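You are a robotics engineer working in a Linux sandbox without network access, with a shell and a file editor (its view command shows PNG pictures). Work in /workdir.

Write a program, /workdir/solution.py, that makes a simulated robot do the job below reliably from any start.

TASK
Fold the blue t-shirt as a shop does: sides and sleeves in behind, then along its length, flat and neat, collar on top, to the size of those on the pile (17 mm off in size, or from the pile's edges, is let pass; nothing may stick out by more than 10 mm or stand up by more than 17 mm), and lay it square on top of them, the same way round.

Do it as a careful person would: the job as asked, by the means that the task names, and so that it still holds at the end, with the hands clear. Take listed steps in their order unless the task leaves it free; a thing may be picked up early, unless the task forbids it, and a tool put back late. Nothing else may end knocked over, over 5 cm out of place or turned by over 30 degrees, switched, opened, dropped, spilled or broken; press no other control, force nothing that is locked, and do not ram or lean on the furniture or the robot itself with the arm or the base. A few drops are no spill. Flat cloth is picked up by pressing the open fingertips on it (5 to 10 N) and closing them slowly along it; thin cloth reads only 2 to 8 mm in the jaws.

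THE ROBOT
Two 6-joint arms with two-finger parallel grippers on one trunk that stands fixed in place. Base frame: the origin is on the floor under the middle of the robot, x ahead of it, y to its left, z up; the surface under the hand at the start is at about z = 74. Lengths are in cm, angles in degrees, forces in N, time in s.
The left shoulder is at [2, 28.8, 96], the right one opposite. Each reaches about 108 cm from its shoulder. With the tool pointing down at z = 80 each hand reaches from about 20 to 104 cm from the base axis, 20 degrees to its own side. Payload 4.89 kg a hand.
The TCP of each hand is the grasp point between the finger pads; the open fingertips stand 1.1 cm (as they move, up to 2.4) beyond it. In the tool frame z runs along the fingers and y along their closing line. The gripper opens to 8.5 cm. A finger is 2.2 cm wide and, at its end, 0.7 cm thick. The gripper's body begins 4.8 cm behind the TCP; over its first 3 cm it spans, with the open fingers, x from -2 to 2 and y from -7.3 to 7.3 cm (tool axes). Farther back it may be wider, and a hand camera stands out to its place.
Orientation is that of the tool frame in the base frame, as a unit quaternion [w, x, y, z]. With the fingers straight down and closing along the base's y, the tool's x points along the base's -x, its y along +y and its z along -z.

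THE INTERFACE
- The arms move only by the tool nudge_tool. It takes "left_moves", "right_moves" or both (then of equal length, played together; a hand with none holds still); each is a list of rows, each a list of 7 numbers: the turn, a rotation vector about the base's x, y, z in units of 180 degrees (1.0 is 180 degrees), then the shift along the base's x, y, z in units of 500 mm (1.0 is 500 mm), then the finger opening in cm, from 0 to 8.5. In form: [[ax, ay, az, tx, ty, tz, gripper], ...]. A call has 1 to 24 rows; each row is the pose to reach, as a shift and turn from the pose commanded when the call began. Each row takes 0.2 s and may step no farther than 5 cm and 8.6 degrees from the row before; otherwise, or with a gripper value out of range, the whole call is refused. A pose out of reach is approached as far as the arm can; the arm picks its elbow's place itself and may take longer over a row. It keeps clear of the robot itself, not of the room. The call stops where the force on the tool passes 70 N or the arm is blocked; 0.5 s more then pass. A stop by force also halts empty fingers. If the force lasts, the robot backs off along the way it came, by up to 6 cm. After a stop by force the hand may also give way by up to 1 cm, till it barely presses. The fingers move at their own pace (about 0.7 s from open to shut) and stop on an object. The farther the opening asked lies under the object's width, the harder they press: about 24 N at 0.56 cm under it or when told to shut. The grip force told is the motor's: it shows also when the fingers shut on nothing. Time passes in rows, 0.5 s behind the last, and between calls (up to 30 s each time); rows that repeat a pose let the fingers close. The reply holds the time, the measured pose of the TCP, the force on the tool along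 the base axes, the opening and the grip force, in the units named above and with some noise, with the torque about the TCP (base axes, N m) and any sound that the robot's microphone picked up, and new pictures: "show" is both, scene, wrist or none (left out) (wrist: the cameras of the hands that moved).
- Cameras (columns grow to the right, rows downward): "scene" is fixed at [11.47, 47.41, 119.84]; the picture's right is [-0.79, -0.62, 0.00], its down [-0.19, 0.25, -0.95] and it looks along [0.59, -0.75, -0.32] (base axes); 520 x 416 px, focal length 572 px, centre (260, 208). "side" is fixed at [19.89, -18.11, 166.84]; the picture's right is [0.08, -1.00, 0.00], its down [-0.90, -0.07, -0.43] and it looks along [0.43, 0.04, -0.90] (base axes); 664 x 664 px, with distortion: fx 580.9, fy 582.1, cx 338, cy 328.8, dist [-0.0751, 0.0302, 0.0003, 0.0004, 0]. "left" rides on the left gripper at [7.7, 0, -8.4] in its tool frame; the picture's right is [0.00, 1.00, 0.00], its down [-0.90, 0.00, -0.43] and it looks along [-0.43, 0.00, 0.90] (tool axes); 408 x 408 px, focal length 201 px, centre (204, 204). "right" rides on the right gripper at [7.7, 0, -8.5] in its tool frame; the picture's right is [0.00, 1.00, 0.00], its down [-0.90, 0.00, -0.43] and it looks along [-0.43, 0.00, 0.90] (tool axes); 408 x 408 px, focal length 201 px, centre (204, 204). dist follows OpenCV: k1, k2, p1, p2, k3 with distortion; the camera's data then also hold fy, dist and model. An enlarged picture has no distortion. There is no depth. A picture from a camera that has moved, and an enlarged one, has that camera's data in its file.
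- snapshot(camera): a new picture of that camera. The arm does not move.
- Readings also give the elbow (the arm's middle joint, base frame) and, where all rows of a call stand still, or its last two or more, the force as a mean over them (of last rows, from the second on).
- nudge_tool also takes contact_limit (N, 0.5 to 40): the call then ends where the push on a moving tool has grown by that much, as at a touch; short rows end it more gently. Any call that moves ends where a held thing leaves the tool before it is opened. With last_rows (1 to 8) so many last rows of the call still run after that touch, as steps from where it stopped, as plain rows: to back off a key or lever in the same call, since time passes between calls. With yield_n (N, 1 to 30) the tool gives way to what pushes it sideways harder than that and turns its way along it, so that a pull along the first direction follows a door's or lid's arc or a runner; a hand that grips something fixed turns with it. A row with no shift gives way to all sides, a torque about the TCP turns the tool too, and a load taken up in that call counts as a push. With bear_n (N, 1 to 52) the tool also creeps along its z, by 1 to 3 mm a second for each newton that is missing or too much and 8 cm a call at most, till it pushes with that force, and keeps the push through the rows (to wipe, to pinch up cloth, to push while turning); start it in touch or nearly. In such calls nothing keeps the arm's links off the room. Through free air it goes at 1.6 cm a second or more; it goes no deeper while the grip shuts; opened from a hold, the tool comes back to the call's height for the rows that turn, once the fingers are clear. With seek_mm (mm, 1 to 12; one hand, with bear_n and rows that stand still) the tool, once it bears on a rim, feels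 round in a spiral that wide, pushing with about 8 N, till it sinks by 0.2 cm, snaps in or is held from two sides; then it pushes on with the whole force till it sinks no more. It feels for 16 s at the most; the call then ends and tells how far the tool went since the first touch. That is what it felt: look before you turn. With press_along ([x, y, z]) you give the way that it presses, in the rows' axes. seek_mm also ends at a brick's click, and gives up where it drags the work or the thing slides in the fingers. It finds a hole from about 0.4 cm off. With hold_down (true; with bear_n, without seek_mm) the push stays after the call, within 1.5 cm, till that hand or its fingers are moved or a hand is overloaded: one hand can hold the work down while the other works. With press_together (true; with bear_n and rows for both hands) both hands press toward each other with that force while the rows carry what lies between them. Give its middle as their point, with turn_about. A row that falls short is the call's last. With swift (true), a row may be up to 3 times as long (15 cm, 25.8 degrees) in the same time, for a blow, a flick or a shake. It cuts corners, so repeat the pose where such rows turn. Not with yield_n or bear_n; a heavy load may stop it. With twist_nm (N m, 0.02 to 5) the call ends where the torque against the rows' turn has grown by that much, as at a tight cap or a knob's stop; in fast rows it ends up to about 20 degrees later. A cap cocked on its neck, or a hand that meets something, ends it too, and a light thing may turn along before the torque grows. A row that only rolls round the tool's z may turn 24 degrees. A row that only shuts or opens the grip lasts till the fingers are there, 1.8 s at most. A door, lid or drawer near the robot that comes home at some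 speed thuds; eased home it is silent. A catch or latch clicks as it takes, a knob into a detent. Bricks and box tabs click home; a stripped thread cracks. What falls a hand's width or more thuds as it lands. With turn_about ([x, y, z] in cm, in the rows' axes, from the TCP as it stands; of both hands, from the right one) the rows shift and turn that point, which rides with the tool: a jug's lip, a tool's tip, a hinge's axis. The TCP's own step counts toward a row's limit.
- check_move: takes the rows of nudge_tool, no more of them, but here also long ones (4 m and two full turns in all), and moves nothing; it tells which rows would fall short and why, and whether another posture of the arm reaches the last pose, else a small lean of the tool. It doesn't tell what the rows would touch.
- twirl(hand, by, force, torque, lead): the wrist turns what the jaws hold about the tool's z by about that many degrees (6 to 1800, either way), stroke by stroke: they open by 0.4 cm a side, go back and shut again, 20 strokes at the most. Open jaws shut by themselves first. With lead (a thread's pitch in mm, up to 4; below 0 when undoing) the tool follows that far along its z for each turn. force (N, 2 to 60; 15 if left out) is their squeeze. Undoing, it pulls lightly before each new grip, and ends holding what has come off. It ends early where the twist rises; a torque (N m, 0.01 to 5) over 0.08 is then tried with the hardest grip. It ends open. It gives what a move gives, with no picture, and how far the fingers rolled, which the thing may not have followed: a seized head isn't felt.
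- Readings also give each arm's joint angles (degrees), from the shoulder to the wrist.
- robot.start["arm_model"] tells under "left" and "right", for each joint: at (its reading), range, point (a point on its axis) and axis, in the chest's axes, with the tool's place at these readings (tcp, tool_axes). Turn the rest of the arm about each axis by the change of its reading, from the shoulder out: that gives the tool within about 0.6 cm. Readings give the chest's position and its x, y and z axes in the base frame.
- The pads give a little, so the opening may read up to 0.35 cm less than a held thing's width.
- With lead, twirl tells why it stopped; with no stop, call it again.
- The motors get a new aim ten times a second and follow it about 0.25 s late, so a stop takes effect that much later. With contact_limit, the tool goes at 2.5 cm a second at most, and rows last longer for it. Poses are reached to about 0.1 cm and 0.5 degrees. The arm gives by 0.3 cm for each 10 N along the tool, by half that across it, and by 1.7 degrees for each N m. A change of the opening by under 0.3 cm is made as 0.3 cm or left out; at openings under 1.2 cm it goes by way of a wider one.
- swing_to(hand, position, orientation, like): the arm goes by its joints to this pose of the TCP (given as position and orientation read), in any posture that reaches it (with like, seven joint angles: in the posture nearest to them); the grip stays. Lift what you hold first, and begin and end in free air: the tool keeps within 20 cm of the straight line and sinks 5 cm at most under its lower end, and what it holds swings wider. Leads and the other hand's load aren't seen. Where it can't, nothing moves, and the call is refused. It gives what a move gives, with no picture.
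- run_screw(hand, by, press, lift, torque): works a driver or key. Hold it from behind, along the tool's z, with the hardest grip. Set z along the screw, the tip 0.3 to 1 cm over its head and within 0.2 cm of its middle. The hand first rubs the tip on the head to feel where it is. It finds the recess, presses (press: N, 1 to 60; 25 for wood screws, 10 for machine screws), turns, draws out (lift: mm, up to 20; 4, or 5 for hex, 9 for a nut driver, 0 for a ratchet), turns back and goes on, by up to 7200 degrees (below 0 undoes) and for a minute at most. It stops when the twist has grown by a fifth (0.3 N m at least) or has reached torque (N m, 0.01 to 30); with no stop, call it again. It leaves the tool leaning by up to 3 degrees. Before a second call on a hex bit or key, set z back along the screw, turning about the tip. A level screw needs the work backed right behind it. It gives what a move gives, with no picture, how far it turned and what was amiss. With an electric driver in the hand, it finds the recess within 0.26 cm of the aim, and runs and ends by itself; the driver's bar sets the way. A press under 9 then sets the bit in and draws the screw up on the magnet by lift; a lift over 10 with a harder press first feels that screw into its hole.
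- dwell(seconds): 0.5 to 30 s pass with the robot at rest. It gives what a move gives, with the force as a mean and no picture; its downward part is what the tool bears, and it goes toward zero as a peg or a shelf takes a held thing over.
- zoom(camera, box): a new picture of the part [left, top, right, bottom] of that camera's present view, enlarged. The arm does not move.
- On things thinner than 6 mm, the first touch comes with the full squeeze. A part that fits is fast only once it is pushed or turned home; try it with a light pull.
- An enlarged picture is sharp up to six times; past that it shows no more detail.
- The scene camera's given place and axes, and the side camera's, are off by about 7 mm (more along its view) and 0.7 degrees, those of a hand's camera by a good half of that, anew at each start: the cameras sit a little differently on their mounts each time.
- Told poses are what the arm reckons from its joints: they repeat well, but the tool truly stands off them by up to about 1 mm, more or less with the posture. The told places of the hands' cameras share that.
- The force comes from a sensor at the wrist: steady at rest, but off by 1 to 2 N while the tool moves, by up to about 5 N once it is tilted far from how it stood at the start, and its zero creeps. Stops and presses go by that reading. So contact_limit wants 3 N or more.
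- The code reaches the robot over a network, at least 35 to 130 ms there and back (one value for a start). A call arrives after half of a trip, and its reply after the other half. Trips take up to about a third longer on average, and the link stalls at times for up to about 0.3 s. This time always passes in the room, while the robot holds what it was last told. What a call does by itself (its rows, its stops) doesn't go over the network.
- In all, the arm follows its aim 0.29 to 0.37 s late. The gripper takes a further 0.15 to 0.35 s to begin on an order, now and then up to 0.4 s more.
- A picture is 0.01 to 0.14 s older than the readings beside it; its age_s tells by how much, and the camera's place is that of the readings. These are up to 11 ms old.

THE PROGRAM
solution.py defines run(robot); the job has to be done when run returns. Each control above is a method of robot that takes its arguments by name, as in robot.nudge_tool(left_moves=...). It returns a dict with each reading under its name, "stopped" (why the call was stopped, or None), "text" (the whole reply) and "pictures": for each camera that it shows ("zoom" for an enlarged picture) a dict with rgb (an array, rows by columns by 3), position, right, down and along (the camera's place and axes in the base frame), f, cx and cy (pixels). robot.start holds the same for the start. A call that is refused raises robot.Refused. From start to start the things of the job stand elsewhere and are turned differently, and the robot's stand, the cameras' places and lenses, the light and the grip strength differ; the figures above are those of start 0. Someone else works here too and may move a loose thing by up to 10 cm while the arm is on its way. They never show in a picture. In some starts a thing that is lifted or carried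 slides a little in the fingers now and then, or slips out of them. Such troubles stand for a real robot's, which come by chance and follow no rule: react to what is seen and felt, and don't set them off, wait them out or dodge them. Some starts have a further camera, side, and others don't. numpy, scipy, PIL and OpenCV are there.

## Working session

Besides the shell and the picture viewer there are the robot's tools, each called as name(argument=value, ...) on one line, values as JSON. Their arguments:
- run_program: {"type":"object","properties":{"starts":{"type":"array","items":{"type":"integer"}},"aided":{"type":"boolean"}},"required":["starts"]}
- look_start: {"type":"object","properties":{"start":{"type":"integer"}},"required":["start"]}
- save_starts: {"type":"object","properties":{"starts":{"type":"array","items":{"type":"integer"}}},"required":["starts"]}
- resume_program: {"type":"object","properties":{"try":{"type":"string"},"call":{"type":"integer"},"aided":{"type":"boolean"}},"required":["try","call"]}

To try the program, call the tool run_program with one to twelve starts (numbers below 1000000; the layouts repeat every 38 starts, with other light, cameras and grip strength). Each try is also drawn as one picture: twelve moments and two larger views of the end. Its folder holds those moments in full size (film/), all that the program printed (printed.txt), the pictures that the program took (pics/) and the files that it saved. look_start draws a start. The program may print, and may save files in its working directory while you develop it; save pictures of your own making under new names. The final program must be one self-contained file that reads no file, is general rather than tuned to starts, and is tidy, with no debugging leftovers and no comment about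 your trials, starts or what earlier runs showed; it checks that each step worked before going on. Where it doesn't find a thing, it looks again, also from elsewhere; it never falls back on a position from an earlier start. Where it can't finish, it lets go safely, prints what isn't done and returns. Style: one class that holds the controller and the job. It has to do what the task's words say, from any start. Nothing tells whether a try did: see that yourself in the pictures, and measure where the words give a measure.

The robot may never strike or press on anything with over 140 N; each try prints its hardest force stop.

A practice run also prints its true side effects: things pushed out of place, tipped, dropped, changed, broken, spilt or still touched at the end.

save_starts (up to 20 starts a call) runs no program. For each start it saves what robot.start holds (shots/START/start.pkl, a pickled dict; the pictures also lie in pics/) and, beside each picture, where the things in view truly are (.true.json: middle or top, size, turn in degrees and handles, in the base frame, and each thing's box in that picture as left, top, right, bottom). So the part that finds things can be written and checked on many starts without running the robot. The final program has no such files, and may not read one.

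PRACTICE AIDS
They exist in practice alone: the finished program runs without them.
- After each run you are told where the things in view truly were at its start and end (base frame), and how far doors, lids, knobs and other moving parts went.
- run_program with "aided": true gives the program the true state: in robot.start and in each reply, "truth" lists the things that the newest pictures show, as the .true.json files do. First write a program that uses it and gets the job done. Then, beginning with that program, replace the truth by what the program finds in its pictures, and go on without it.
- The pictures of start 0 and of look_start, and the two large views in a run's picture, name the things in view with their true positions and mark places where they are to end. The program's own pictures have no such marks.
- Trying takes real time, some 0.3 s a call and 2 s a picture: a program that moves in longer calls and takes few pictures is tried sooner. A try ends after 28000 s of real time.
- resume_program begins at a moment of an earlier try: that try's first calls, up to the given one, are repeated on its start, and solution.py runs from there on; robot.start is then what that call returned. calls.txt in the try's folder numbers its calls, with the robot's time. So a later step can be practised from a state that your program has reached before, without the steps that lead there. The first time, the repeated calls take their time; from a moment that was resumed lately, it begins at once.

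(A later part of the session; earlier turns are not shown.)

View /workdir/out/a.png

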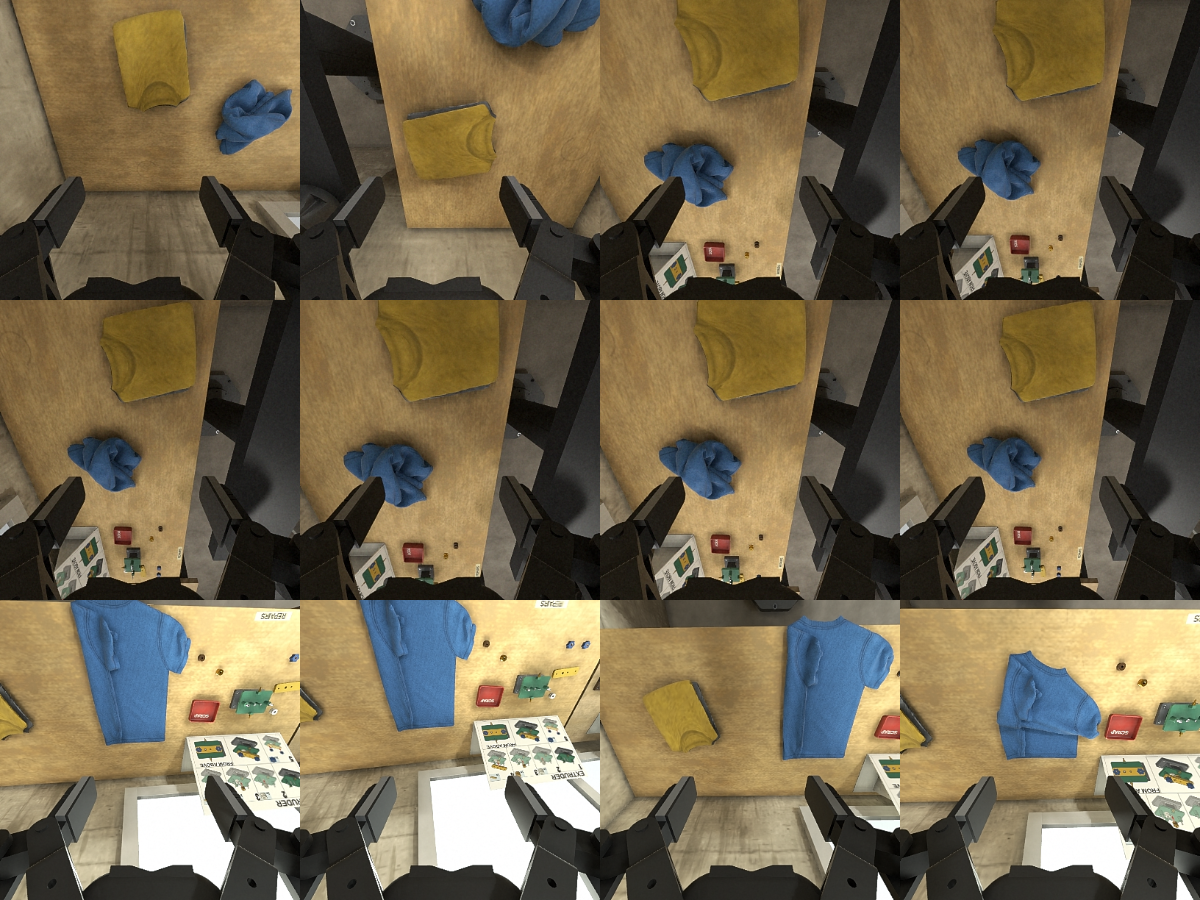

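```bash
cd /workdir && ls && ls src dev && wc -l src/*.py && cat src/10_head.py src/20_control.py
```

```text
__pycache__
dev
lg.sh
mk.sh
out
pics
runs
shots
solution.py
src
start0
dev:
base.py
e1.py
e10.py
e11.py
e2.py
e3.py
e4.py
e5.py
e6.py
e7.py
e8.py
e9.py
fin.py
geo.py
hooks.py
layouts.py
mock.py
mont.py
ov2.py
overview.py
seq.py
seq2.py
t1.py
t10.py
t11.py
t12.py
t13.py
t14.py
t15.py
t16.py
t17.py
t18.py
t19.py
t2.py
t20.py
t3.py
t4.py
t5.py
t6.py
t7.py
t8.py
t9.py
top.py
x1.py
x2.py
x3.py
x4.py
x5.py
x6.py

src:
10_head.py
20_control.py
30_eyes.py
40_spread.py
50_fold.py
  138 src/10_head.py
  232 src/20_control.py
  177 src/30_eyes.py
  213 src/40_spread.py
  125 src/50_fold.py
  885 total
"""Spread the blue t-shirt, fold it as a shop does and lay it on the pile.

Lengths are in cm and angles in degrees, in the base frame.  A hand's state is
the place of its shut fingertips, its yaw, its lean and its opening.
"""
import itertools
import math

import cv2
import numpy as np
from scipy.optimize import least_squares
from scipy.spatial import cKDTree, distance
from scipy.spatial.transform import Rotation

HANDS = ("left", "right")
OUTWARD = {"left": 1, "right": -1}
FINGERS_DOWN = Rotation.from_quat([0, 1, 0, 0])

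# The arm.
FINGERTIP = 2.45        # shut fingertips beyond the TCP
HAND_LENGTH = 24.2      # wrist centre to TCP
WRIST_LINK = 10.0       # end of the forearm to the wrist centre
WRIST_OFFSET = 13.4     # wrist centre beside the plane of the arm
UPPER_ARM = 42.5
FOREARM = 39.2
ARM_LENGTH = 80.9       # shoulder to the end of the forearm, elbow all but straight
ARM_FOLDED = 20.0       # the same with the arm drawn in as far as it can be
ARMS_APART = 3.2        # least gap between the arms
MOST_LEAN = 68.0
HAND_MARKS = [(0, 3.5, -8.5), (0, -3.5, -8.5), (4, 0, -13), (8, 0, -11)]   # knuckles and camera, from the fingertips
ROW_TURN = 8.0
OPEN = 8.5
CLOTH_IN_JAWS = (0.1, 1.6)      # shut jaws that read between these hold cloth

# The flat shirt, in its own frame: u from the hem toward the collar, v from the middle line.
LENGTH = 43.5
HALF_WIDTH = 15.2
ARMPIT = 25.7
SHOULDER_LINE = [(39, 12), (40.5, 9.5), (43.5, 4.5), (42.7, 0)]
FLAT_AREA = 1385
PILE_RIM = 0.7          # the pile's shaded rim, which its outline leaves out


def heading(degrees):
    return np.array([math.cos(math.radians(degrees)), math.sin(math.radians(degrees))])


def bearing(vector):
    return math.degrees(math.atan2(vector[1], vector[0]))


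def wrap(degrees):
    return (degrees + 180) % 360 - 180


def unit(vector):
    return np.asarray(vector, float) / np.linalg.norm(vector)


def axes(degrees):
    """Rows: the direction with this bearing and the direction to its left."""
    return np.array([heading(degrees), heading(degrees + 90)])


def along_line(corners, spacing):
    """Evenly spaced points on the line through these corners."""
    corners = np.asarray(corners, float)
    run = np.r_[0, np.cumsum(np.linalg.norm(np.diff(corners, axis=0), axis=1))]
    at = np.linspace(0, run[-1], int(run[-1] / spacing) + 2)
    return np.column_stack([np.interp(at, run, column) for column in corners.T])


def closed(outline, spacing=0.2):
    """Evenly spaced points all round an outline."""
    return along_line(np.r_[outline, outline[:1]], spacing)


def both(**change):
    """A step that makes the same change to both hands."""
    return {hand: change for hand in HANDS}


def pointing(lean):
    """The direction of fingers that lean from straight down toward this vector, by its length."""
    angle = math.radians(np.linalg.norm(lean))
    return np.r_[math.sin(angle) * heading(bearing(lean)), -math.cos(angle)]


def orientation(yaw, lean):
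    """Fingers down, turned by yaw, then pointed toward the lean vector by its length."""
    tilt = Rotation.from_rotvec([lean[1], -lean[0], 0], degrees=True)
    return tilt * Rotation.from_euler("z", yaw, degrees=True) * FINGERS_DOWN


def to_plane(picture, pixels, z):
    """Where the rays through these pixels meet the level z."""
    pixels = np.asarray(pixels, float) + 0.5
    rays = (np.outer(pixels[:, 0] - picture["cx"], picture["right"])
            + np.outer(pixels[:, 1] - picture["cy"], picture["down"])
            + picture["f"] * np.asarray(picture["along"]))
    eye = np.asarray(picture["position"], float)
    return eye[:2] + rays[:, :2] * ((z - eye[2]) / np.minimum(rays[:, 2:], -1.0))


def to_pixels(picture, points):
    """Where these points in space lie in the picture."""
    rays = np.asarray(points, float) - picture["position"]
    depth = np.maximum(rays @ picture["along"], 1e-3)
    return np.stack([picture["cx"] + picture["f"] * (rays @ picture["right"]) / depth,
                     picture["cy"] + picture["f"] * (rays @ picture["down"]) / depth], -1) - 0.5


def area(outline):
    return cv2.contourArea(outline.astype(np.float32))


def centroid(outline):
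    moments = cv2.moments(outline.astype(np.float32))
    return np.array([moments["m10"], moments["m01"]]) / moments["m00"]


def depth_inside(outline, point):
    return cv2.pointPolygonTest(outline.astype(np.float32), (float(point[0]), float(point[1])), True)


def inside_edge(outline, place, inward, depth):
    """The point this deep inside the edge that lies outward of a place."""
    u, v = ((outline - place) @ axes(bearing(inward)).T).T
    return place + (u[np.argmin(1000 * np.maximum(abs(v), 0.6) + u)] + depth) * inward


def body_pattern(sides=(1, -1)):
    """Points on the flat shirt's neck, and on its shoulder and seam at these sides."""
    top = along_line(SHOULDER_LINE, 0.8)
    half = np.r_[along_line([(6, HALF_WIDTH), (20, HALF_WIDTH)], 1), top]
    return np.concatenate([(half if side in sides else top[top[:, 1] < 7]) * (1, side) for side in (1, -1)])


class ShirtFolder:
    def __init__(self, robot):
        self.robot = robot
        self.reading = robot.start
        self.table = 74.0
        chest = np.array(robot.start["chest position"])
        self.shoulder = {h: chest + robot.start["arm_model"][h]["point"][0] for h in HANDS}
        self.state = {h: self.measured(h, robot.start[h + "_grip_width"]) for h in HANDS}
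        self.lookouts = np.array([(35.0, -62.0), (80.0, 25.0)])     # where the right hand may go to look
        self.shirt = np.array([58.0, -5.0])                         # where the shirt is thought to be
        self.frame = None                                           # the flat shirt's origin and bearing
        self.front = self.back = self.left_end = self.right_wall = None
        self.pile = self.pile_outline = self.pile_top = None
        self.outline = self.face_up = None                          # the shirt as it was last seen
        self.camera_error = np.zeros(3)                             # of the right hand's camera, in tool axes

    # ------------------------------------------------------------------ arms

    def tool(self, hand):
        """The measured place and orientation of the TCP."""
        w, x, y, z = self.reading[hand + "_orientation"]
        return np.array(self.reading[hand + "_position"], float), Rotation.from_quat([x, y, z, w])

    def measured(self, hand, opening):
        """The hand's state as read: x, y, z, yaw, lean x, lean y, opening."""
        place, turn = self.tool(hand)
        fingers = turn.apply([0, 0, 1])
        lean = math.degrees(math.acos(min(1.0, -fingers[2]))) * heading(bearing(fingers))
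        yaw = (orientation(0, lean).inv() * turn).as_rotvec(degrees=True)[2]
        arm = bearing(place - self.shoulder[hand])
        return np.r_[place + FINGERTIP * fingers, arm + wrap(-yaw - arm), lean, min(opening, OPEN)]

    def wrist(self, hand, state):
        """Seen from the shoulder: the forearm's end, the wrist's first joint and its centre."""
        fingers = pointing(state[4:6])
        centre = state[:3] - (FINGERTIP + HAND_LENGTH) * fingers - self.shoulder[hand]
        aside = math.asin(min(1.0, WRIST_OFFSET / np.linalg.norm(centre[:2])))
        normal = np.r_[heading(bearing(centre) + OUTWARD[hand] * math.degrees(aside) + 90), 0]
        joint = centre - WRIST_LINK * unit(np.cross(fingers, normal))
        return joint + OUTWARD[hand] * WRIST_OFFSET * normal, joint, centre

    def reach(self, hand, state):
        return np.linalg.norm(self.wrist(hand, state)[0])

    def limb(self, hand, state):
        """Balls that fill the arm, the hand and its camera: their centres and their radii."""
        end, joint, centre = self.wrist(hand, state)
        inward, link, fingers = unit(joint - end), unit(centre - joint), pointing(state[4:6])
        reach = min(np.linalg.norm(end), ARM_LENGTH)
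        along = (reach ** 2 + UPPER_ARM ** 2 - FOREARM ** 2) / (2 * reach)
        upward = unit((0, 0, 1) - unit(end) * unit(end)[2])
        elbow = along * unit(end) + math.sqrt(max(0, UPPER_ARM ** 2 - along ** 2)) * upward
        marks = orientation(state[3], state[4:6]).apply(HAND_MARKS) + state[:3] - self.shoulder[hand]
        begins, ends, radii = zip(
            (13.8 * inward, elbow + 13.8 * inward, 5),
            (elbow + 14.7 * inward, elbow + 2.7 * inward, 5.5),
            (elbow + 0.7 * inward, end + 0.7 * inward, 3.8),
            (end - 1.3 * inward, joint - 0.7 * inward, 4),
            (joint - 2 * link, centre, 4),
            (centre - 2 * fingers, centre + 15 * fingers, 4),
            (marks[0], marks[1], 2.2),
            (marks[2], marks[3], 2.5))
        return self.shoulder[hand] + np.linspace(begins, ends, 20).reshape(-1, 3), np.tile(radii, 20)

    def gap(self, states):
        (left, left_radii), (right, right_radii) = (self.limb(h, states[h]) for h in HANDS)
        return (distance.cdist(left, right) - left_radii[:, None] - right_radii).min()

    def within_reach(self, hand, state):
        """The state, with the fingers pointed outward as much more as the arm needs."""
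        outward = MOST_LEAN * unit((state[:3] - self.shoulder[hand])[:2])
        for share in np.linspace(0, 1, 69):
            tried = self.changed(state, lean=(1 - share) * state[4:6] + share * outward)
            if self.reach(hand, tried) < ARM_LENGTH:
                break
        return tried

    def strains(self, states):
        """By how much the arms overreach, or come too near the trunk, each other or the wall."""
        reaches = np.array([self.reach(h, states[h]) for h in HANDS])
        leans = np.array([np.linalg.norm(states[h][4:6]) for h in HANDS])
        balls, radii = self.limb("right", states["right"])
        return np.maximum(0, np.r_[reaches - ARM_LENGTH, ARM_FOLDED - reaches, (leans - MOST_LEAN) / 3,
                                   ARMS_APART - self.gap(states), self.right_wall + 2.5 - (balls[:, 1] - radii).min()])

    def eased(self, route):
        """The route, with the hands leaning as little otherwise as will take the strains out of it."""
        eased, relief = [], np.zeros(4)
        for states in route:
            def leaning(more):
                return {h: self.changed(states[h], lean=states[h][4:6] + lean)
                        for h, lean in zip(HANDS, more.reshape(2, 2))}

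            def misfit(more):
                return np.r_[more, more - relief, 100 * self.strains(leaning(more))]

            if self.strains(states).any() or np.abs(relief).max() > 0.5:
                relief = least_squares(misfit, relief, x_scale=10, ftol=1e-3, max_nfev=25).x
            eased.append(leaning(relief))
        return eased

    def yaws_for(self, places, closing, turn=0):
        """Yaws that close the fingers along this bearing, with room for the cameras and for the wrists to turn."""
        arms = np.array([bearing(places[h] - self.shoulder[h][:2]) + 12 * OUTWARD[h] for h in HANDS])

        def cost(twists):
            states = {h: np.r_[places[h], self.table, arm + twist - turn / 2, 0, 0, 0]
                      for h, arm, twist in zip(HANDS, arms, twists)}
            cameras = (self.limb(h, states[h])[0][-1] for h in HANDS)
            return (np.abs(twists).sum() + 30 * np.maximum(0, np.abs(twists) + abs(turn) / 2 - 155).sum()
                    + 20 * max(0, 18 - math.dist(*cameras)))

        choices = (wrap(closing + np.array([-90, 90]) + turn / 2 - arm) for arm in arms)
        return dict(zip(HANDS, arms + min(itertools.product(*choices), key=cost) - turn / 2))

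    # ------------------------------------------------------------ controller

    @staticmethod
    def changed(state, xy=None, z=None, by=None, yaw=None, lean=None, opening=None):
        state = state.copy()
        for part, value in ((slice(0, 2), xy), (2, z), (3, yaw), (slice(4, 6), lean), (6, opening)):
            if value is not None:
                state[part] = value
        if by is not None:
            state[:len(by)] += by
        return state

    def route(self, steps, pace=4.5):
        """Both hands' states along these steps, each of which holds changes to one hand or both."""
        states, route = self.state, []
        for step in steps:
            goals = {h: self.changed(states[h], **step.get(h, {})) for h in HANDS}
            ways = {h: (goals[h] - states[h]) * (1, 1, 1, 1, 1, 1, 0) for h in HANDS}
            count = math.ceil(max(max(np.linalg.norm(way[:3]) / pace, np.linalg.norm(way[3:]) / ROW_TURN, 1)
                                  for way in ways.values()))
            route += [{h: goals[h] - rest / count * ways[h] for h in HANDS} for rest in reversed(range(count))]
            states = goals
        return route

    def rows(self, route):
        """The poses and openings for both hands along a route, in steps that the robot accepts."""
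        rows, last = [], {h: self.tool(h) for h in HANDS}
        for states in route:
            shifts, turns = {}, {}
            for hand in HANDS:
                state = self.within_reach(hand, states[hand])
                shifts[hand] = state[:3] - FINGERTIP * pointing(state[4:6]) - last[hand][0]
                turns[hand] = (orientation(state[3], state[4:6]) * last[hand][1].inv()).as_rotvec(degrees=True)
            parts = math.ceil(max(max(np.linalg.norm(shifts[h]) / 4.9, np.linalg.norm(turns[h]) / 8.5, 1) for h in HANDS))
            for part in np.arange(1, parts + 1) / parts:
                rows.append({h: (last[h][0] + part * shifts[h],
                                 Rotation.from_rotvec(part * turns[h], degrees=True) * last[h][1], states[h][6])
                             for h in HANDS})
            last = rows[-1]
        return rows

    def send(self, rows, **options):
        for hand in rows[0]:
            place, turn = self.tool(hand)
            options[hand + "_moves"] = [
                [*((q * turn.inv()).as_rotvec() / np.pi).tolist(), *((p - place) / 50).tolist(), float(opening)]
                for p, q, opening in (row[hand] for row in rows)]
        self.reading = self.robot.nudge_tool(**options)

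    def follow(self, route, **options):
        """Take the hands along a route; tell whether they arrived."""
        moving = [h for h in HANDS if any(np.any(states[h] != self.state[h]) for states in route)] or HANDS
        rows = [{h: row[h] for h in moving} for row in self.rows(route)]
        calls = math.ceil(len(rows) / 24)
        for call in range(calls):
            part = rows[call * len(rows) // calls:(call + 1) * len(rows) // calls]
            self.send(part, **options)
            if self.reading["stopped"] or any(np.linalg.norm(self.tool(h)[0] - part[-1][h][0]) > 1.5 for h in moving):
                self.state = self.state | {h: self.measured(h, part[-1][h][2]) for h in moving}
                return False
        self.state = route[-1]
        return True

    def move(self, steps, pace=4.5, **options):
        return self.follow(self.route(steps, pace), **options)

    def glide(self, steps, pace=4.5, **options):
        """A move in which the hands lean as they must to keep the arms within reach and clear."""
        return self.follow(self.eased(self.route(steps, pace)), **options)

    def park(self, hand, beside):
        """The change that takes a hand out of the way of the other and of its view."""
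        return dict(xy=(min(beside[0], 50), beside[1] + 29 * OUTWARD[hand]), z=self.table + 32,
                    yaw=0, lean=0, opening=OPEN)

    def travel(self, goal):
        """Take the empty hands through free air to this step, one after the other where they would meet."""
        for _ in range(2):
            up = {h: dict(z=max(self.state[h][2], self.table + 11)) for h in HANDS}
            orders = [[goal]] + [[{h: goal[h]}, goal] for h in HANDS]
            orders += [[{h: self.park(h, self.shirt)}, {other: goal[other]}, goal] for h, other in (HANDS, HANDS[::-1])]
            best, chosen = -1, None
            for order in orders:
                route = self.route([up, *order])
                gaps = [self.gap({h: self.within_reach(h, states[h]) for h in HANDS}) for states in route]
                if min(gaps) > best:
                    best, chosen = min(gaps), route
                if best > min(ARMS_APART + 3, gaps[0], gaps[-1]) - 0.3:
                    break
            if self.follow(chosen):
                return True
            for hand in sorted(HANDS, key=lambda h: self.state[h][0]):
                self.move([{hand: dict(by=(-4, 4 * OUTWARD[hand], 2))}])
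        return False

    def holds(self, hand):
        return self.state[hand][6] == 0 and CLOTH_IN_JAWS[0] < self.reading[hand + "_grip_width"] < CLOTH_IN_JAWS[1]

    def pinch(self, places, yaws, opening=3.5, thickness=0.4):
        """Press the open fingertips on the cloth and shut them; tell whether both hands hold it."""
        above = {h: dict(xy=places[h], z=self.table + thickness + 9, yaw=yaws[h], lean=0, opening=opening) for h in HANDS}
        if self.travel(above) and self.move([both(z=self.table + thickness)]):
            self.send([{h: (*self.tool(h), gap) for h in HANDS} for gap in (opening, opening, 0, 0, 0)], bear_n=7)
            self.state = {h: self.changed(self.state[h], z=self.measured(h, 0)[2], opening=0) for h in HANDS}
        if all(self.holds(h) for h in HANDS):
            return True
        self.let_go()
        return False

    def carry(self, steps, pace=4.5, **options):
        """Take both hands through these steps; tell whether they arrived and still hold the cloth."""
        return self.glide(steps, pace, **options) and all(self.holds(h) for h in HANDS)

    def let_go(self, onward=(0, 0), opening=2.0, rise=2.0):
        """Open the fingers a little and draw them off the cloth, onward and up."""
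        self.move([{h: dict(opening=min(OPEN, max(opening, self.reading[h + "_grip_width"] + 1))) for h in HANDS}])
        self.glide([both(by=(*onward, rise)), both(by=(*np.multiply(onward, 0.3), 9 - rise))], 3)
```

```bash
cd /workdir && cat src/30_eyes.py
```

```text
    # ------------------------------------------------------------------ eyes

    @staticmethod
    def colours(picture):
        return cv2.GaussianBlur(picture["rgb"].astype(np.float32), (0, 0), 0.8) + 2

    @staticmethod
    def blobs(mask):
        """Outlines, in pixels, of the sizeable patches of a mask."""
        mask = cv2.morphologyEx(mask.astype(np.uint8), cv2.MORPH_OPEN, np.ones((2, 2), np.uint8), anchor=(0, 0))
        outlines, _ = cv2.findContours(mask, cv2.RETR_EXTERNAL, cv2.CHAIN_APPROX_NONE)
        return [o[:, 0].astype(float) + 1 for o in outlines if cv2.contourArea(o) > 400]

    @staticmethod
    def in_full_view(pixels):
        """Is this outline clear of the picture's border and of the open fingers?"""
        across, down = np.abs(pixels[:, 0] - 204), pixels[:, 1]
        return across.max() < 200 and down.min() > 3 and down.max() < 320 and not np.any((across > 62) & (down > 224))

    def shirt_in(self, picture):
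        """The pixel outline of the largest patch of blue cloth, or None."""
        red, green, blue = np.moveaxis(self.colours(picture), -1, 0)
        found = self.blobs((blue > 1.2 * red + 3) & (blue > 1.15 * green))
        found = [o for o in found if 200 < area(to_plane(picture, o, self.table)) < 2500]
        return max(found, key=area, default=None)

    def shows_print(self, picture, pixels):
        """Does the print on the shirt's front show inside this outline?"""
        inside = cv2.fillPoly(np.zeros(picture["rgb"].shape[:2], np.uint8), [pixels.astype(np.int32)], 1)
        inside = cv2.erode(inside, np.ones((7, 7), np.uint8)) > 0
        red, green, blue = self.colours(picture)[inside].T
        return np.count_nonzero((red > 0.85 * blue) & (red > 2 * np.median(red)) & (blue > 0.8 * red)) > 12

    def sample(self, picture, places, z):
        """The colours at these places on the level z, NaN where the picture doesn't show them."""
        at = to_pixels(picture, np.concatenate([places, np.full((*places.shape[:2], 1), z)], -1)).astype(np.float32)
        seen = cv2.remap(self.colours(picture), at[..., 0], at[..., 1], cv2.INTER_LINEAR)
        across, down = np.abs(at[..., 0] - 204), at[..., 1]
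        seen[(across > 202) | (down < 1) | (down > 330) | ((across > 62) & (down > 222))] = np.nan
        return seen

    def top_view(self, picture, xs, ys):
        """Hue of the bench on a grid: log(blue / red) and log(green / red), NaN where unseen."""
        seen = self.sample(picture, np.stack(np.meshgrid(xs, ys, indexing="ij"), -1), self.table)
        hue = np.log(seen[..., :0:-1] / seen[..., :1])
        hue[seen[..., 0] > 250] = -0.55, -0.25
        return hue

    @staticmethod
    def end_of_wood(places, hue):
        """The first of these places at which the wood's warm hue gives way to a greyer one."""
        seen = np.count_nonzero(np.isfinite(hue), axis=1) > 5
        level = np.nanmedian(hue[seen], axis=1)
        steps = np.array([np.median(level[i:i + 4]) - np.median(level[i - 7:i - 1]) for i in range(7, len(level) - 2)])
        if len(steps) == 0 or steps.max() < 0.1:
            return None
        return places[seen][8 + np.argmax(steps > min(0.2, 0.7 * steps.max()))]

    def bench_in(self, picture, heap):
        """The bench's front edge, its back wall and the nearest thing left of the heap."""
        middle = centroid(heap)
        xs, ys = middle[0] + np.arange(-55, 55, 0.5), middle[1] + np.arange(-16, 55, 0.5)
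        hue = self.top_view(picture, xs, ys)
        hue[cv2.dilate((hue[..., 0] > 0.3).astype(np.uint8), np.ones((7, 7), np.uint8)) > 0] = np.nan
        strip = hue[:, ys < middle[1] + 20, 0]
        nearer, farther = xs < middle[0], xs > middle[0] + 12
        front = self.end_of_wood(xs[nearer][::-1], strip[nearer][::-1])
        back = self.end_of_wood(xs[farther], strip[farther])
        if front is None or back is None or back - front < 55:
            return None
        beside = ys > heap[:, 1].max() + 3
        hue = hue[(xs > front + 2) & (xs < back - 6)][:, beside]
        foreign = (np.abs(hue - np.nanmedian(hue, axis=(0, 1))) > 0.3).any(axis=-1)
        taken = (np.count_nonzero(foreign, axis=0) > 3) | np.isnan(hue[..., 0]).all(axis=0)
        return front, back, ys[beside][np.argmax(taken) if taken.any() else -1]

    def pile_in(self, picture):
        """The pixel outline of the pile's top shirt, which is of a much deeper yellow than the wood."""
        red, green, blue = np.moveaxis(self.colours(picture), -1, 0)
        yellow = cv2.medianBlur(np.log(green / blue) - 1.5 * np.log(red / green), 3)
        warm = (red > 1.3 * blue) & (red > 30) & (red > 0.9 * green)
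        if np.count_nonzero(warm) < 2000:
            return None
        wood = np.percentile(yellow[warm], 35)
        deep = warm & (yellow > wood + 0.22)
        if not deep.any():
            return None
        for pixels in self.blobs(warm & (yellow > 0.58 * wood + 0.42 * np.median(yellow[deep]))):
            outline = to_plane(picture, pixels, self.table + 3)
            size = cv2.minAreaRect(outline.astype(np.float32))[1]
            if 12 < min(size) and max(size) < 32 and area(outline) > 0.8 * np.prod(size):
                return pixels
        return None

    @staticmethod
    def rectangle(outline, toward=0):
        """Middle, bearing (the one nearer to toward), length and width of a folded shirt's outline."""
        points = closed(outline)

        def extent(degrees):
            return np.diff(np.percentile(points @ axes(degrees).T, [4, 96], axis=0), axis=0)

        way = min(np.arange(0, 90, 0.5), key=lambda degrees: extent(degrees).prod())
        way += 90 * np.argmax(extent(way))
        way = toward + wrap(2 * (way - toward)) / 2
        low, high = np.percentile(points @ axes(way).T, [1, 99], axis=0)
        return (low + high) / 2 @ axes(way), way, *(high - low)

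    def collar_bearing(self, picture, box, z):
        """Toward which end of a folded shirt the collar lies: its seams show as lines across the middle."""
        middle, way, length, _ = box
        lines = []
        for end in (way, way + 180):
            local = np.stack(np.meshgrid(length / 2 - np.arange(1.5, 8, 0.15), np.arange(-2, 2, 0.2)), -1)
            profile = np.log(self.sample(picture, middle + local @ axes(end), z)[..., 0]).mean(axis=0)
            lines.append(np.abs(profile[8:] - 2 * profile[4:-4] + profile[:-8]).mean())
        return wrap(way + 180 * np.argmax(lines))

    @staticmethod
    def fit(pattern, outline, origin, way):
        """Shift and turn a pattern of points onto an outline; gives origin, bearing and the share that lies on it."""
        points = closed(outline)
        tree = cKDTree(points)
        for slack in np.linspace(4, 1, 25):
            gaps, nearest = tree.query(origin + pattern @ axes(way))
            weights = 1 / (1 + (gaps / slack) ** 2) ** 2
            mean = [np.average(p, axis=0, weights=weights) for p in (pattern, points[nearest])]
            spread = (weights * (pattern - mean[0]).T) @ (points[nearest] - mean[1])
            way = math.degrees(math.atan2(spread[0, 1] - spread[1, 0], np.trace(spread)))
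            origin = mean[1] - mean[0] @ axes(way)
        return origin, way, np.mean(1 / (1 + (gaps / 1.5) ** 4))

    @staticmethod
    def end_in(outline, toward):
        """The corners of the wide, straight end that lies about this way, or None."""
        ends = []
        for way in toward + np.arange(-45, 46, 3):
            u, v = (outline @ axes(way).T).T
            order = np.argsort(-u)
            wide = np.maximum.accumulate(v[order]) - np.minimum.accumulate(v[order]) > 1.6 * HALF_WIDTH
            if wide.any():
                level = u[order][np.argmax(wide)]
                cap = outline[u > level - 1]
                ends.append((u.max() - level, [cap[np.argmax(cap @ heading(way + side))] for side in (-60, 60)]))
        depth, corners = min(ends, key=lambda end: end[0], default=(np.inf, None))
        return corners if depth < 9 and math.dist(*corners) < 2.4 * HALF_WIDTH else None

    def look(self, target, height, yaw=0):
        """A picture from above this place, by the right hand."""
        place = target + (7.7 - 0.14 * (height + 11)) * heading(yaw)
        above = dict(xy=place, z=self.table + height, yaw=yaw, lean=0, opening=OPEN)
        self.travel({"right": above, "left": self.park("left", target)})
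        picture = self.robot.snapshot(camera="right")["pictures"]["right"]
        return picture | {"position": picture["position"] - self.tool("right")[1].apply(self.camera_error)}

    def find(self, detect, guess, name, height, yaw=0):
        """Look for a thing until it is in full view; gives the picture and its outline in pixels."""
        for aside in ((0, 0), (0, -25), (0, 22), (-15, -10), (12, -10)):
            target = guess + aside
            for rise in (0, 3, 8):
                picture = self.look(np.clip(target, *self.lookouts), height + rise, yaw)
                pixels = detect(picture)
                if pixels is None:
                    break
                if self.in_full_view(pixels):
                    return picture, pixels
                outline = to_plane(picture, pixels, self.table)
                target = (outline.min(axis=0) + outline.max(axis=0)) / 2
        raise RuntimeError(f"the {name} was not found")

    def see_shirt(self, height=41, level=0.5):
        """Note the outline of the shirt, which lies at this level above the bench, and whether its front shows."""
        picture, pixels = self.find(self.shirt_in, self.shirt, "blue t-shirt", height)
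        self.outline = closed(to_plane(picture, pixels, self.table + level))
        self.shirt = (self.outline.min(axis=0) + self.outline.max(axis=0)) / 2
        self.face_up = self.shows_print(picture, pixels)
```

```bash
cd /workdir && cat src/40_spread.py
```

```text
    # ---------------------------------------------------------------- survey

    def survey(self):
        """Find the shirt, the pile and the free part of the bench."""
        for hand in HANDS:
            pixels = self.shirt_in(self.robot.start["pictures"][hand])
            if pixels is not None:
                self.shirt = centroid(to_plane(self.robot.start["pictures"][hand], pixels, self.table))
                break
        self.move([both(z=self.table + 34)])
        self.see_shirt()
        for aside in ((-14, 5), (-20, 8), (-9, 0)):
            bench = self.bench_in(self.look(self.shirt + aside, 43), self.outline)
            if bench:
                self.front, self.back, self.left_end = bench
                break
        else:
            raise RuntimeError("the bench's edges were not found")
        self.lookouts[:, 0] = self.front + 12, self.back - 20
        picture, pixels = self.find(self.pile_in, np.array([self.front + 27, self.left_end - 66]), "pile", 38)
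        self.pile_outline = to_plane(picture, pixels, self.table + 3)
        self.right_wall = self.wall_in(picture, centroid(self.pile_outline))
        self.lookouts[0, 1] = self.right_wall + 21
        self.pile_top = self.touch(centroid(self.pile_outline))
        self.check_camera()
        self.see_pile()

    def wall_in(self, picture, beside):
        """The y of the wall to the right of this place."""
        xs, ys = beside[0] + np.arange(-20, 10, 0.5), beside[1] - np.arange(0, 50, 0.5)
        hue = self.top_view(picture, xs, ys)[..., 0].T
        hue[:, (xs < self.front + 1) | (xs > self.back - 1)] = np.nan
        hue[hue < np.nanpercentile(hue[:20], 80) - 0.3] = np.nan
        return self.end_of_wood(ys, hue) or beside[1] - 18

    def touch(self, place):
        """The height at which the shut fingers of the right hand come to bear lightly on what lies at this place."""
        self.move([{"right": dict(xy=place, z=self.table + 7, opening=0)}])
        free = self.reading["right_contact_force"][2]
        for _ in range(6):
            self.send([{"right": (*self.tool("right"), 0)}] * 16, bear_n=6)
            if abs(self.reading["right_contact_force"][2] - free) > 3.5:
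                break
        self.state = self.state | {"right": self.measured("right", 0)}
        return self.state["right"][2] + 0.15

    def check_camera(self):
        """Look at the pile from opposite sides: the two views differ by twice the camera's error."""
        for _ in range(2):
            middles = [centroid(to_plane(*self.find(self.pile_in, centroid(self.pile_outline), "pile", 27, yaw),
                                         self.pile_top - 0.6)) for yaw in (-90, 90)]
            error = axes(90) @ (middles[1] - middles[0]) / 2
            if np.linalg.norm(error) < 2:
                self.camera_error = FINGERS_DOWN.inv().apply(np.r_[error, 0])
                return

    def see_pile(self):
        """Measure the pile: its middle, its collar's bearing, its length and its width."""
        picture, pixels = self.find(self.pile_in, centroid(self.pile_outline), "pile", 27)
        self.pile_outline = to_plane(picture, pixels, self.pile_top - 0.6)
        collar = self.collar_bearing(picture, self.rectangle(self.pile_outline), self.pile_top)
        middle, way, length, width = self.rectangle(self.pile_outline, collar)
        self.pile = middle, way, length + PILE_RIM, width + PILE_RIM

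    def free_strip(self):
        """The stretch of bench, in y, between the pile and the things on the left."""
        return self.pile_outline[:, 1].max() + 1, self.left_end

    # ------------------------------------------------------------- spreading

    @staticmethod
    def pair(middle, line, span):
        """Places for the two hands; the line runs from the right hand to the left."""
        return {h: middle + OUTWARD[h] * span / 2 * heading(line) for h in HANDS}

    def lay_track(self, way):
        """Where the hands' middle begins and ends a lay along this bearing."""
        right, left = self.free_strip()
        if way == 0:
            y = min(max(0, right + 28), left - 24)
            return np.array([max(21.5, self.front - 8), y]), np.array([min(86, self.back - 15.5), y])
        ends = np.clip(np.clip(0, right + 24, left - 26) + np.array([-21, 21]), right + 5, left - 7)
        return [np.array([self.front + 24, y]) for y in (ends if way == 90 else ends[::-1])]

    def lean_needed(self, line, way, span):
        """How far the hands would have to lean for such a lay."""
        return max(np.linalg.norm(self.within_reach(h, np.r_[place, self.table + z, 0, 0, 0, 0])[4:6])
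                   for middle, z in zip(self.lay_track(way), (LENGTH, 1))
                   for h, place in self.pair(middle, line, span).items())

    def relay(self, grips, length, turn):
        """Hang the shirt from two places and lay it out again; gives the bearing of the lay, or None.

        If the arms can turn the hanging shirt by the given angle, it is laid away from the robot.
        Otherwise it is laid sideways, from where it can be taken up either way round.
        """
        first, span = bearing(grips[0] - grips[1]), np.linalg.norm(grips[0] - grips[1])
        sideways = abs(turn) > 112
        if abs(wrap(first + (0 if sideways else turn) - 90)) > 90:
            grips, first = grips[::-1], first + 180
        first = 90 + wrap(first - 90)
        line, way = 90, 0
        if sideways:
            line, way = min(((a, b) for a in (0, 180) for b in (90, -90)),
                            key=lambda c: max(25, self.lean_needed(*c, span + 4)) + abs(c[0] - first) / 20)
        places = dict(zip(HANDS, grips))
        yaws = self.yaws_for(places, first + 90, line - first)
        if not self.pinch(places, yaws):
            return None

        def step(at, height, now=line, **more):
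            return {h: dict(xy=place, z=self.table + height, yaw=yaws[h] + now - first, **more)
                    for h, place in self.pair(at, now, span).items()}

        middle = (grips[0] + grips[1]) / 2
        above = (middle + self.shirt) / 2
        held = self.carry([step(middle, 6, first), step(above, 24, first)])
        if held:
            span = min(span + 7, 33)
            self.carry([step(above, 24, first)], 0.45, contact_limit=3)
            span = np.linalg.norm((self.state["left"] - self.state["right"])[:2]) - 1.2
            held = all(self.holds(h) for h in HANDS)
        begin, end = self.lay_track(way)
        ahead = heading(way)
        landed = begin + min(np.linalg.norm(end - begin) - 9, 36) * ahead
        hang = [step(above, length, first)]
        hang += [step(above + share * (begin - above), length + 3, first + share * (line - first),
                      lean=-20 * share * ahead * (way == 0)) for share in (0.25, 0.5, 0.75, 1, 1, 1)]
        lay = [step(begin + ahead, length - 1), step(landed, 6.5, lean=0), step(end, 1.3)]
        held = held and self.carry(hang) and self.carry(lay, 4)
        self.shirt = end - 21 * ahead
        if not held:
            self.put_down()
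            return None
        self.let_go(2 * ahead)
        return way

    def put_down(self):
        """Lower whatever is still held onto the middle of the free bench, and let go."""
        holding = [h for h in HANDS if self.holds(h)]
        if holding:
            self.shirt = np.array([self.front + 25, np.mean(self.free_strip())])
            shift = self.shirt - np.mean([self.state[h][:2] for h in holding], axis=0)
            idle = {h: self.park(h, self.shirt) for h in HANDS if h not in holding}
            self.glide([idle, {h: dict(by=shift + (8, 0), lean=0) for h in holding},
                        {h: dict(by=(-16, 0), z=self.table + 5) for h in holding}])
        self.let_go()

    @staticmethod
    def inset(outline, point, depth):
        """The place this deep inside the outline, beside its nearest point."""
        edge = outline[np.argmin(np.linalg.norm(outline - point, axis=1))]
        tried = [edge + depth * heading(degrees) for degrees in range(0, 360, 10)]
        return max(tried, key=lambda place: depth_inside(outline, place))

    def local(self, points):
        return (points - self.frame[0]) @ axes(self.frame[1]).T

    def placed(self, u, v):
        return self.frame[0] + np.array([u, v]) @ axes(self.frame[1])

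    def lies_open(self, outline):
        """Is the shirt open enough to tell its ends apart?  Notes its frame if so."""
        if area(outline) < 0.8 * FLAT_AREA:
            return False
        pattern = np.r_[body_pattern(), along_line([(0.7, -14), (0.7, 14)], 1.5)]
        fits = [self.fit(pattern, outline, centroid(outline) - 23 * heading(way), way) for way in range(0, 360, 30)]
        self.frame = self.fit(body_pattern(), outline, *max(fits, key=lambda found: found[2])[:2])[:2]
        return True

    def shortfall(self, outline):
        """By how much the open shirt's hem, body or sleeves fall short of the flat shirt's."""
        u, v = self.local(outline).T
        hem = max(abs(inside_edge(np.c_[u, v], (0, at), heading(0), 0)[0]) for at in (-12, 0, 12))
        body = min(np.ptp(v[abs(u - at) < 1]) for at in (6, 12, 20))
        sleeve = min(v[u > 22].max(), -v[u > 22].min())
        return max(hem - 1.5, 2 * (2 * HALF_WIDTH - body), (22 - sleeve) / 3, (FLAT_AREA - area(outline)) / 70)

    def spread(self):
        """Hang and lay the shirt until it lies flat, face down and collar toward the robot; tell whether it does.

        The end that trails in a lay comes to lie flattest, so the next hang is from that end.
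        """
        trailing = None
        for passes in range(11):
            self.see_shirt()
            outline, face_up = self.outline, self.face_up
            by_shoulders = False
            if self.lies_open(outline):
                collar = self.frame[1]
                if not face_up and abs(wrap(collar - 180)) < 12 and self.shortfall(outline) < 0.2 + 0.3 * passes:
                    return True
                by_shoulders = trailing is not None and abs(wrap(collar - trailing)) < 90
                trailing = collar + 180
            corners = None if trailing is None or area(outline) < 0.5 * FLAT_AREA else self.end_in(outline, trailing)
            if by_shoulders:
                inward = -heading(collar)
                grips = [inside_edge(outline, self.placed(38, v), inward, 1.4) for v in (-self.shoulders, self.shoulders)]
                way = self.relay(grips, 40, wrap(180 * face_up - bearing(inward)))
            elif corners:
                across = unit(corners[1] - corners[0])
                inward = heading(bearing(across) + 90)
                grips = [inside_edge(outline, place, inward, 1.3)
                         for place in (corners[0] + 1.6 * across, corners[1] - 1.6 * across)]
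                way = self.relay(grips, 42, wrap(180 * (not face_up) - bearing(inward)))
            else:
                hull = cv2.convexHull(outline.astype(np.float32))[:, 0]
                gaps = distance.cdist(hull, hull)
                tips = hull[list(np.unravel_index(np.argmax(gaps * (gaps < 32)), gaps.shape))]
                way = self.relay([self.inset(outline, tip, 2.2) for tip in tips], 38, 180)
            trailing = None if way is None else way + 180
        return False
```

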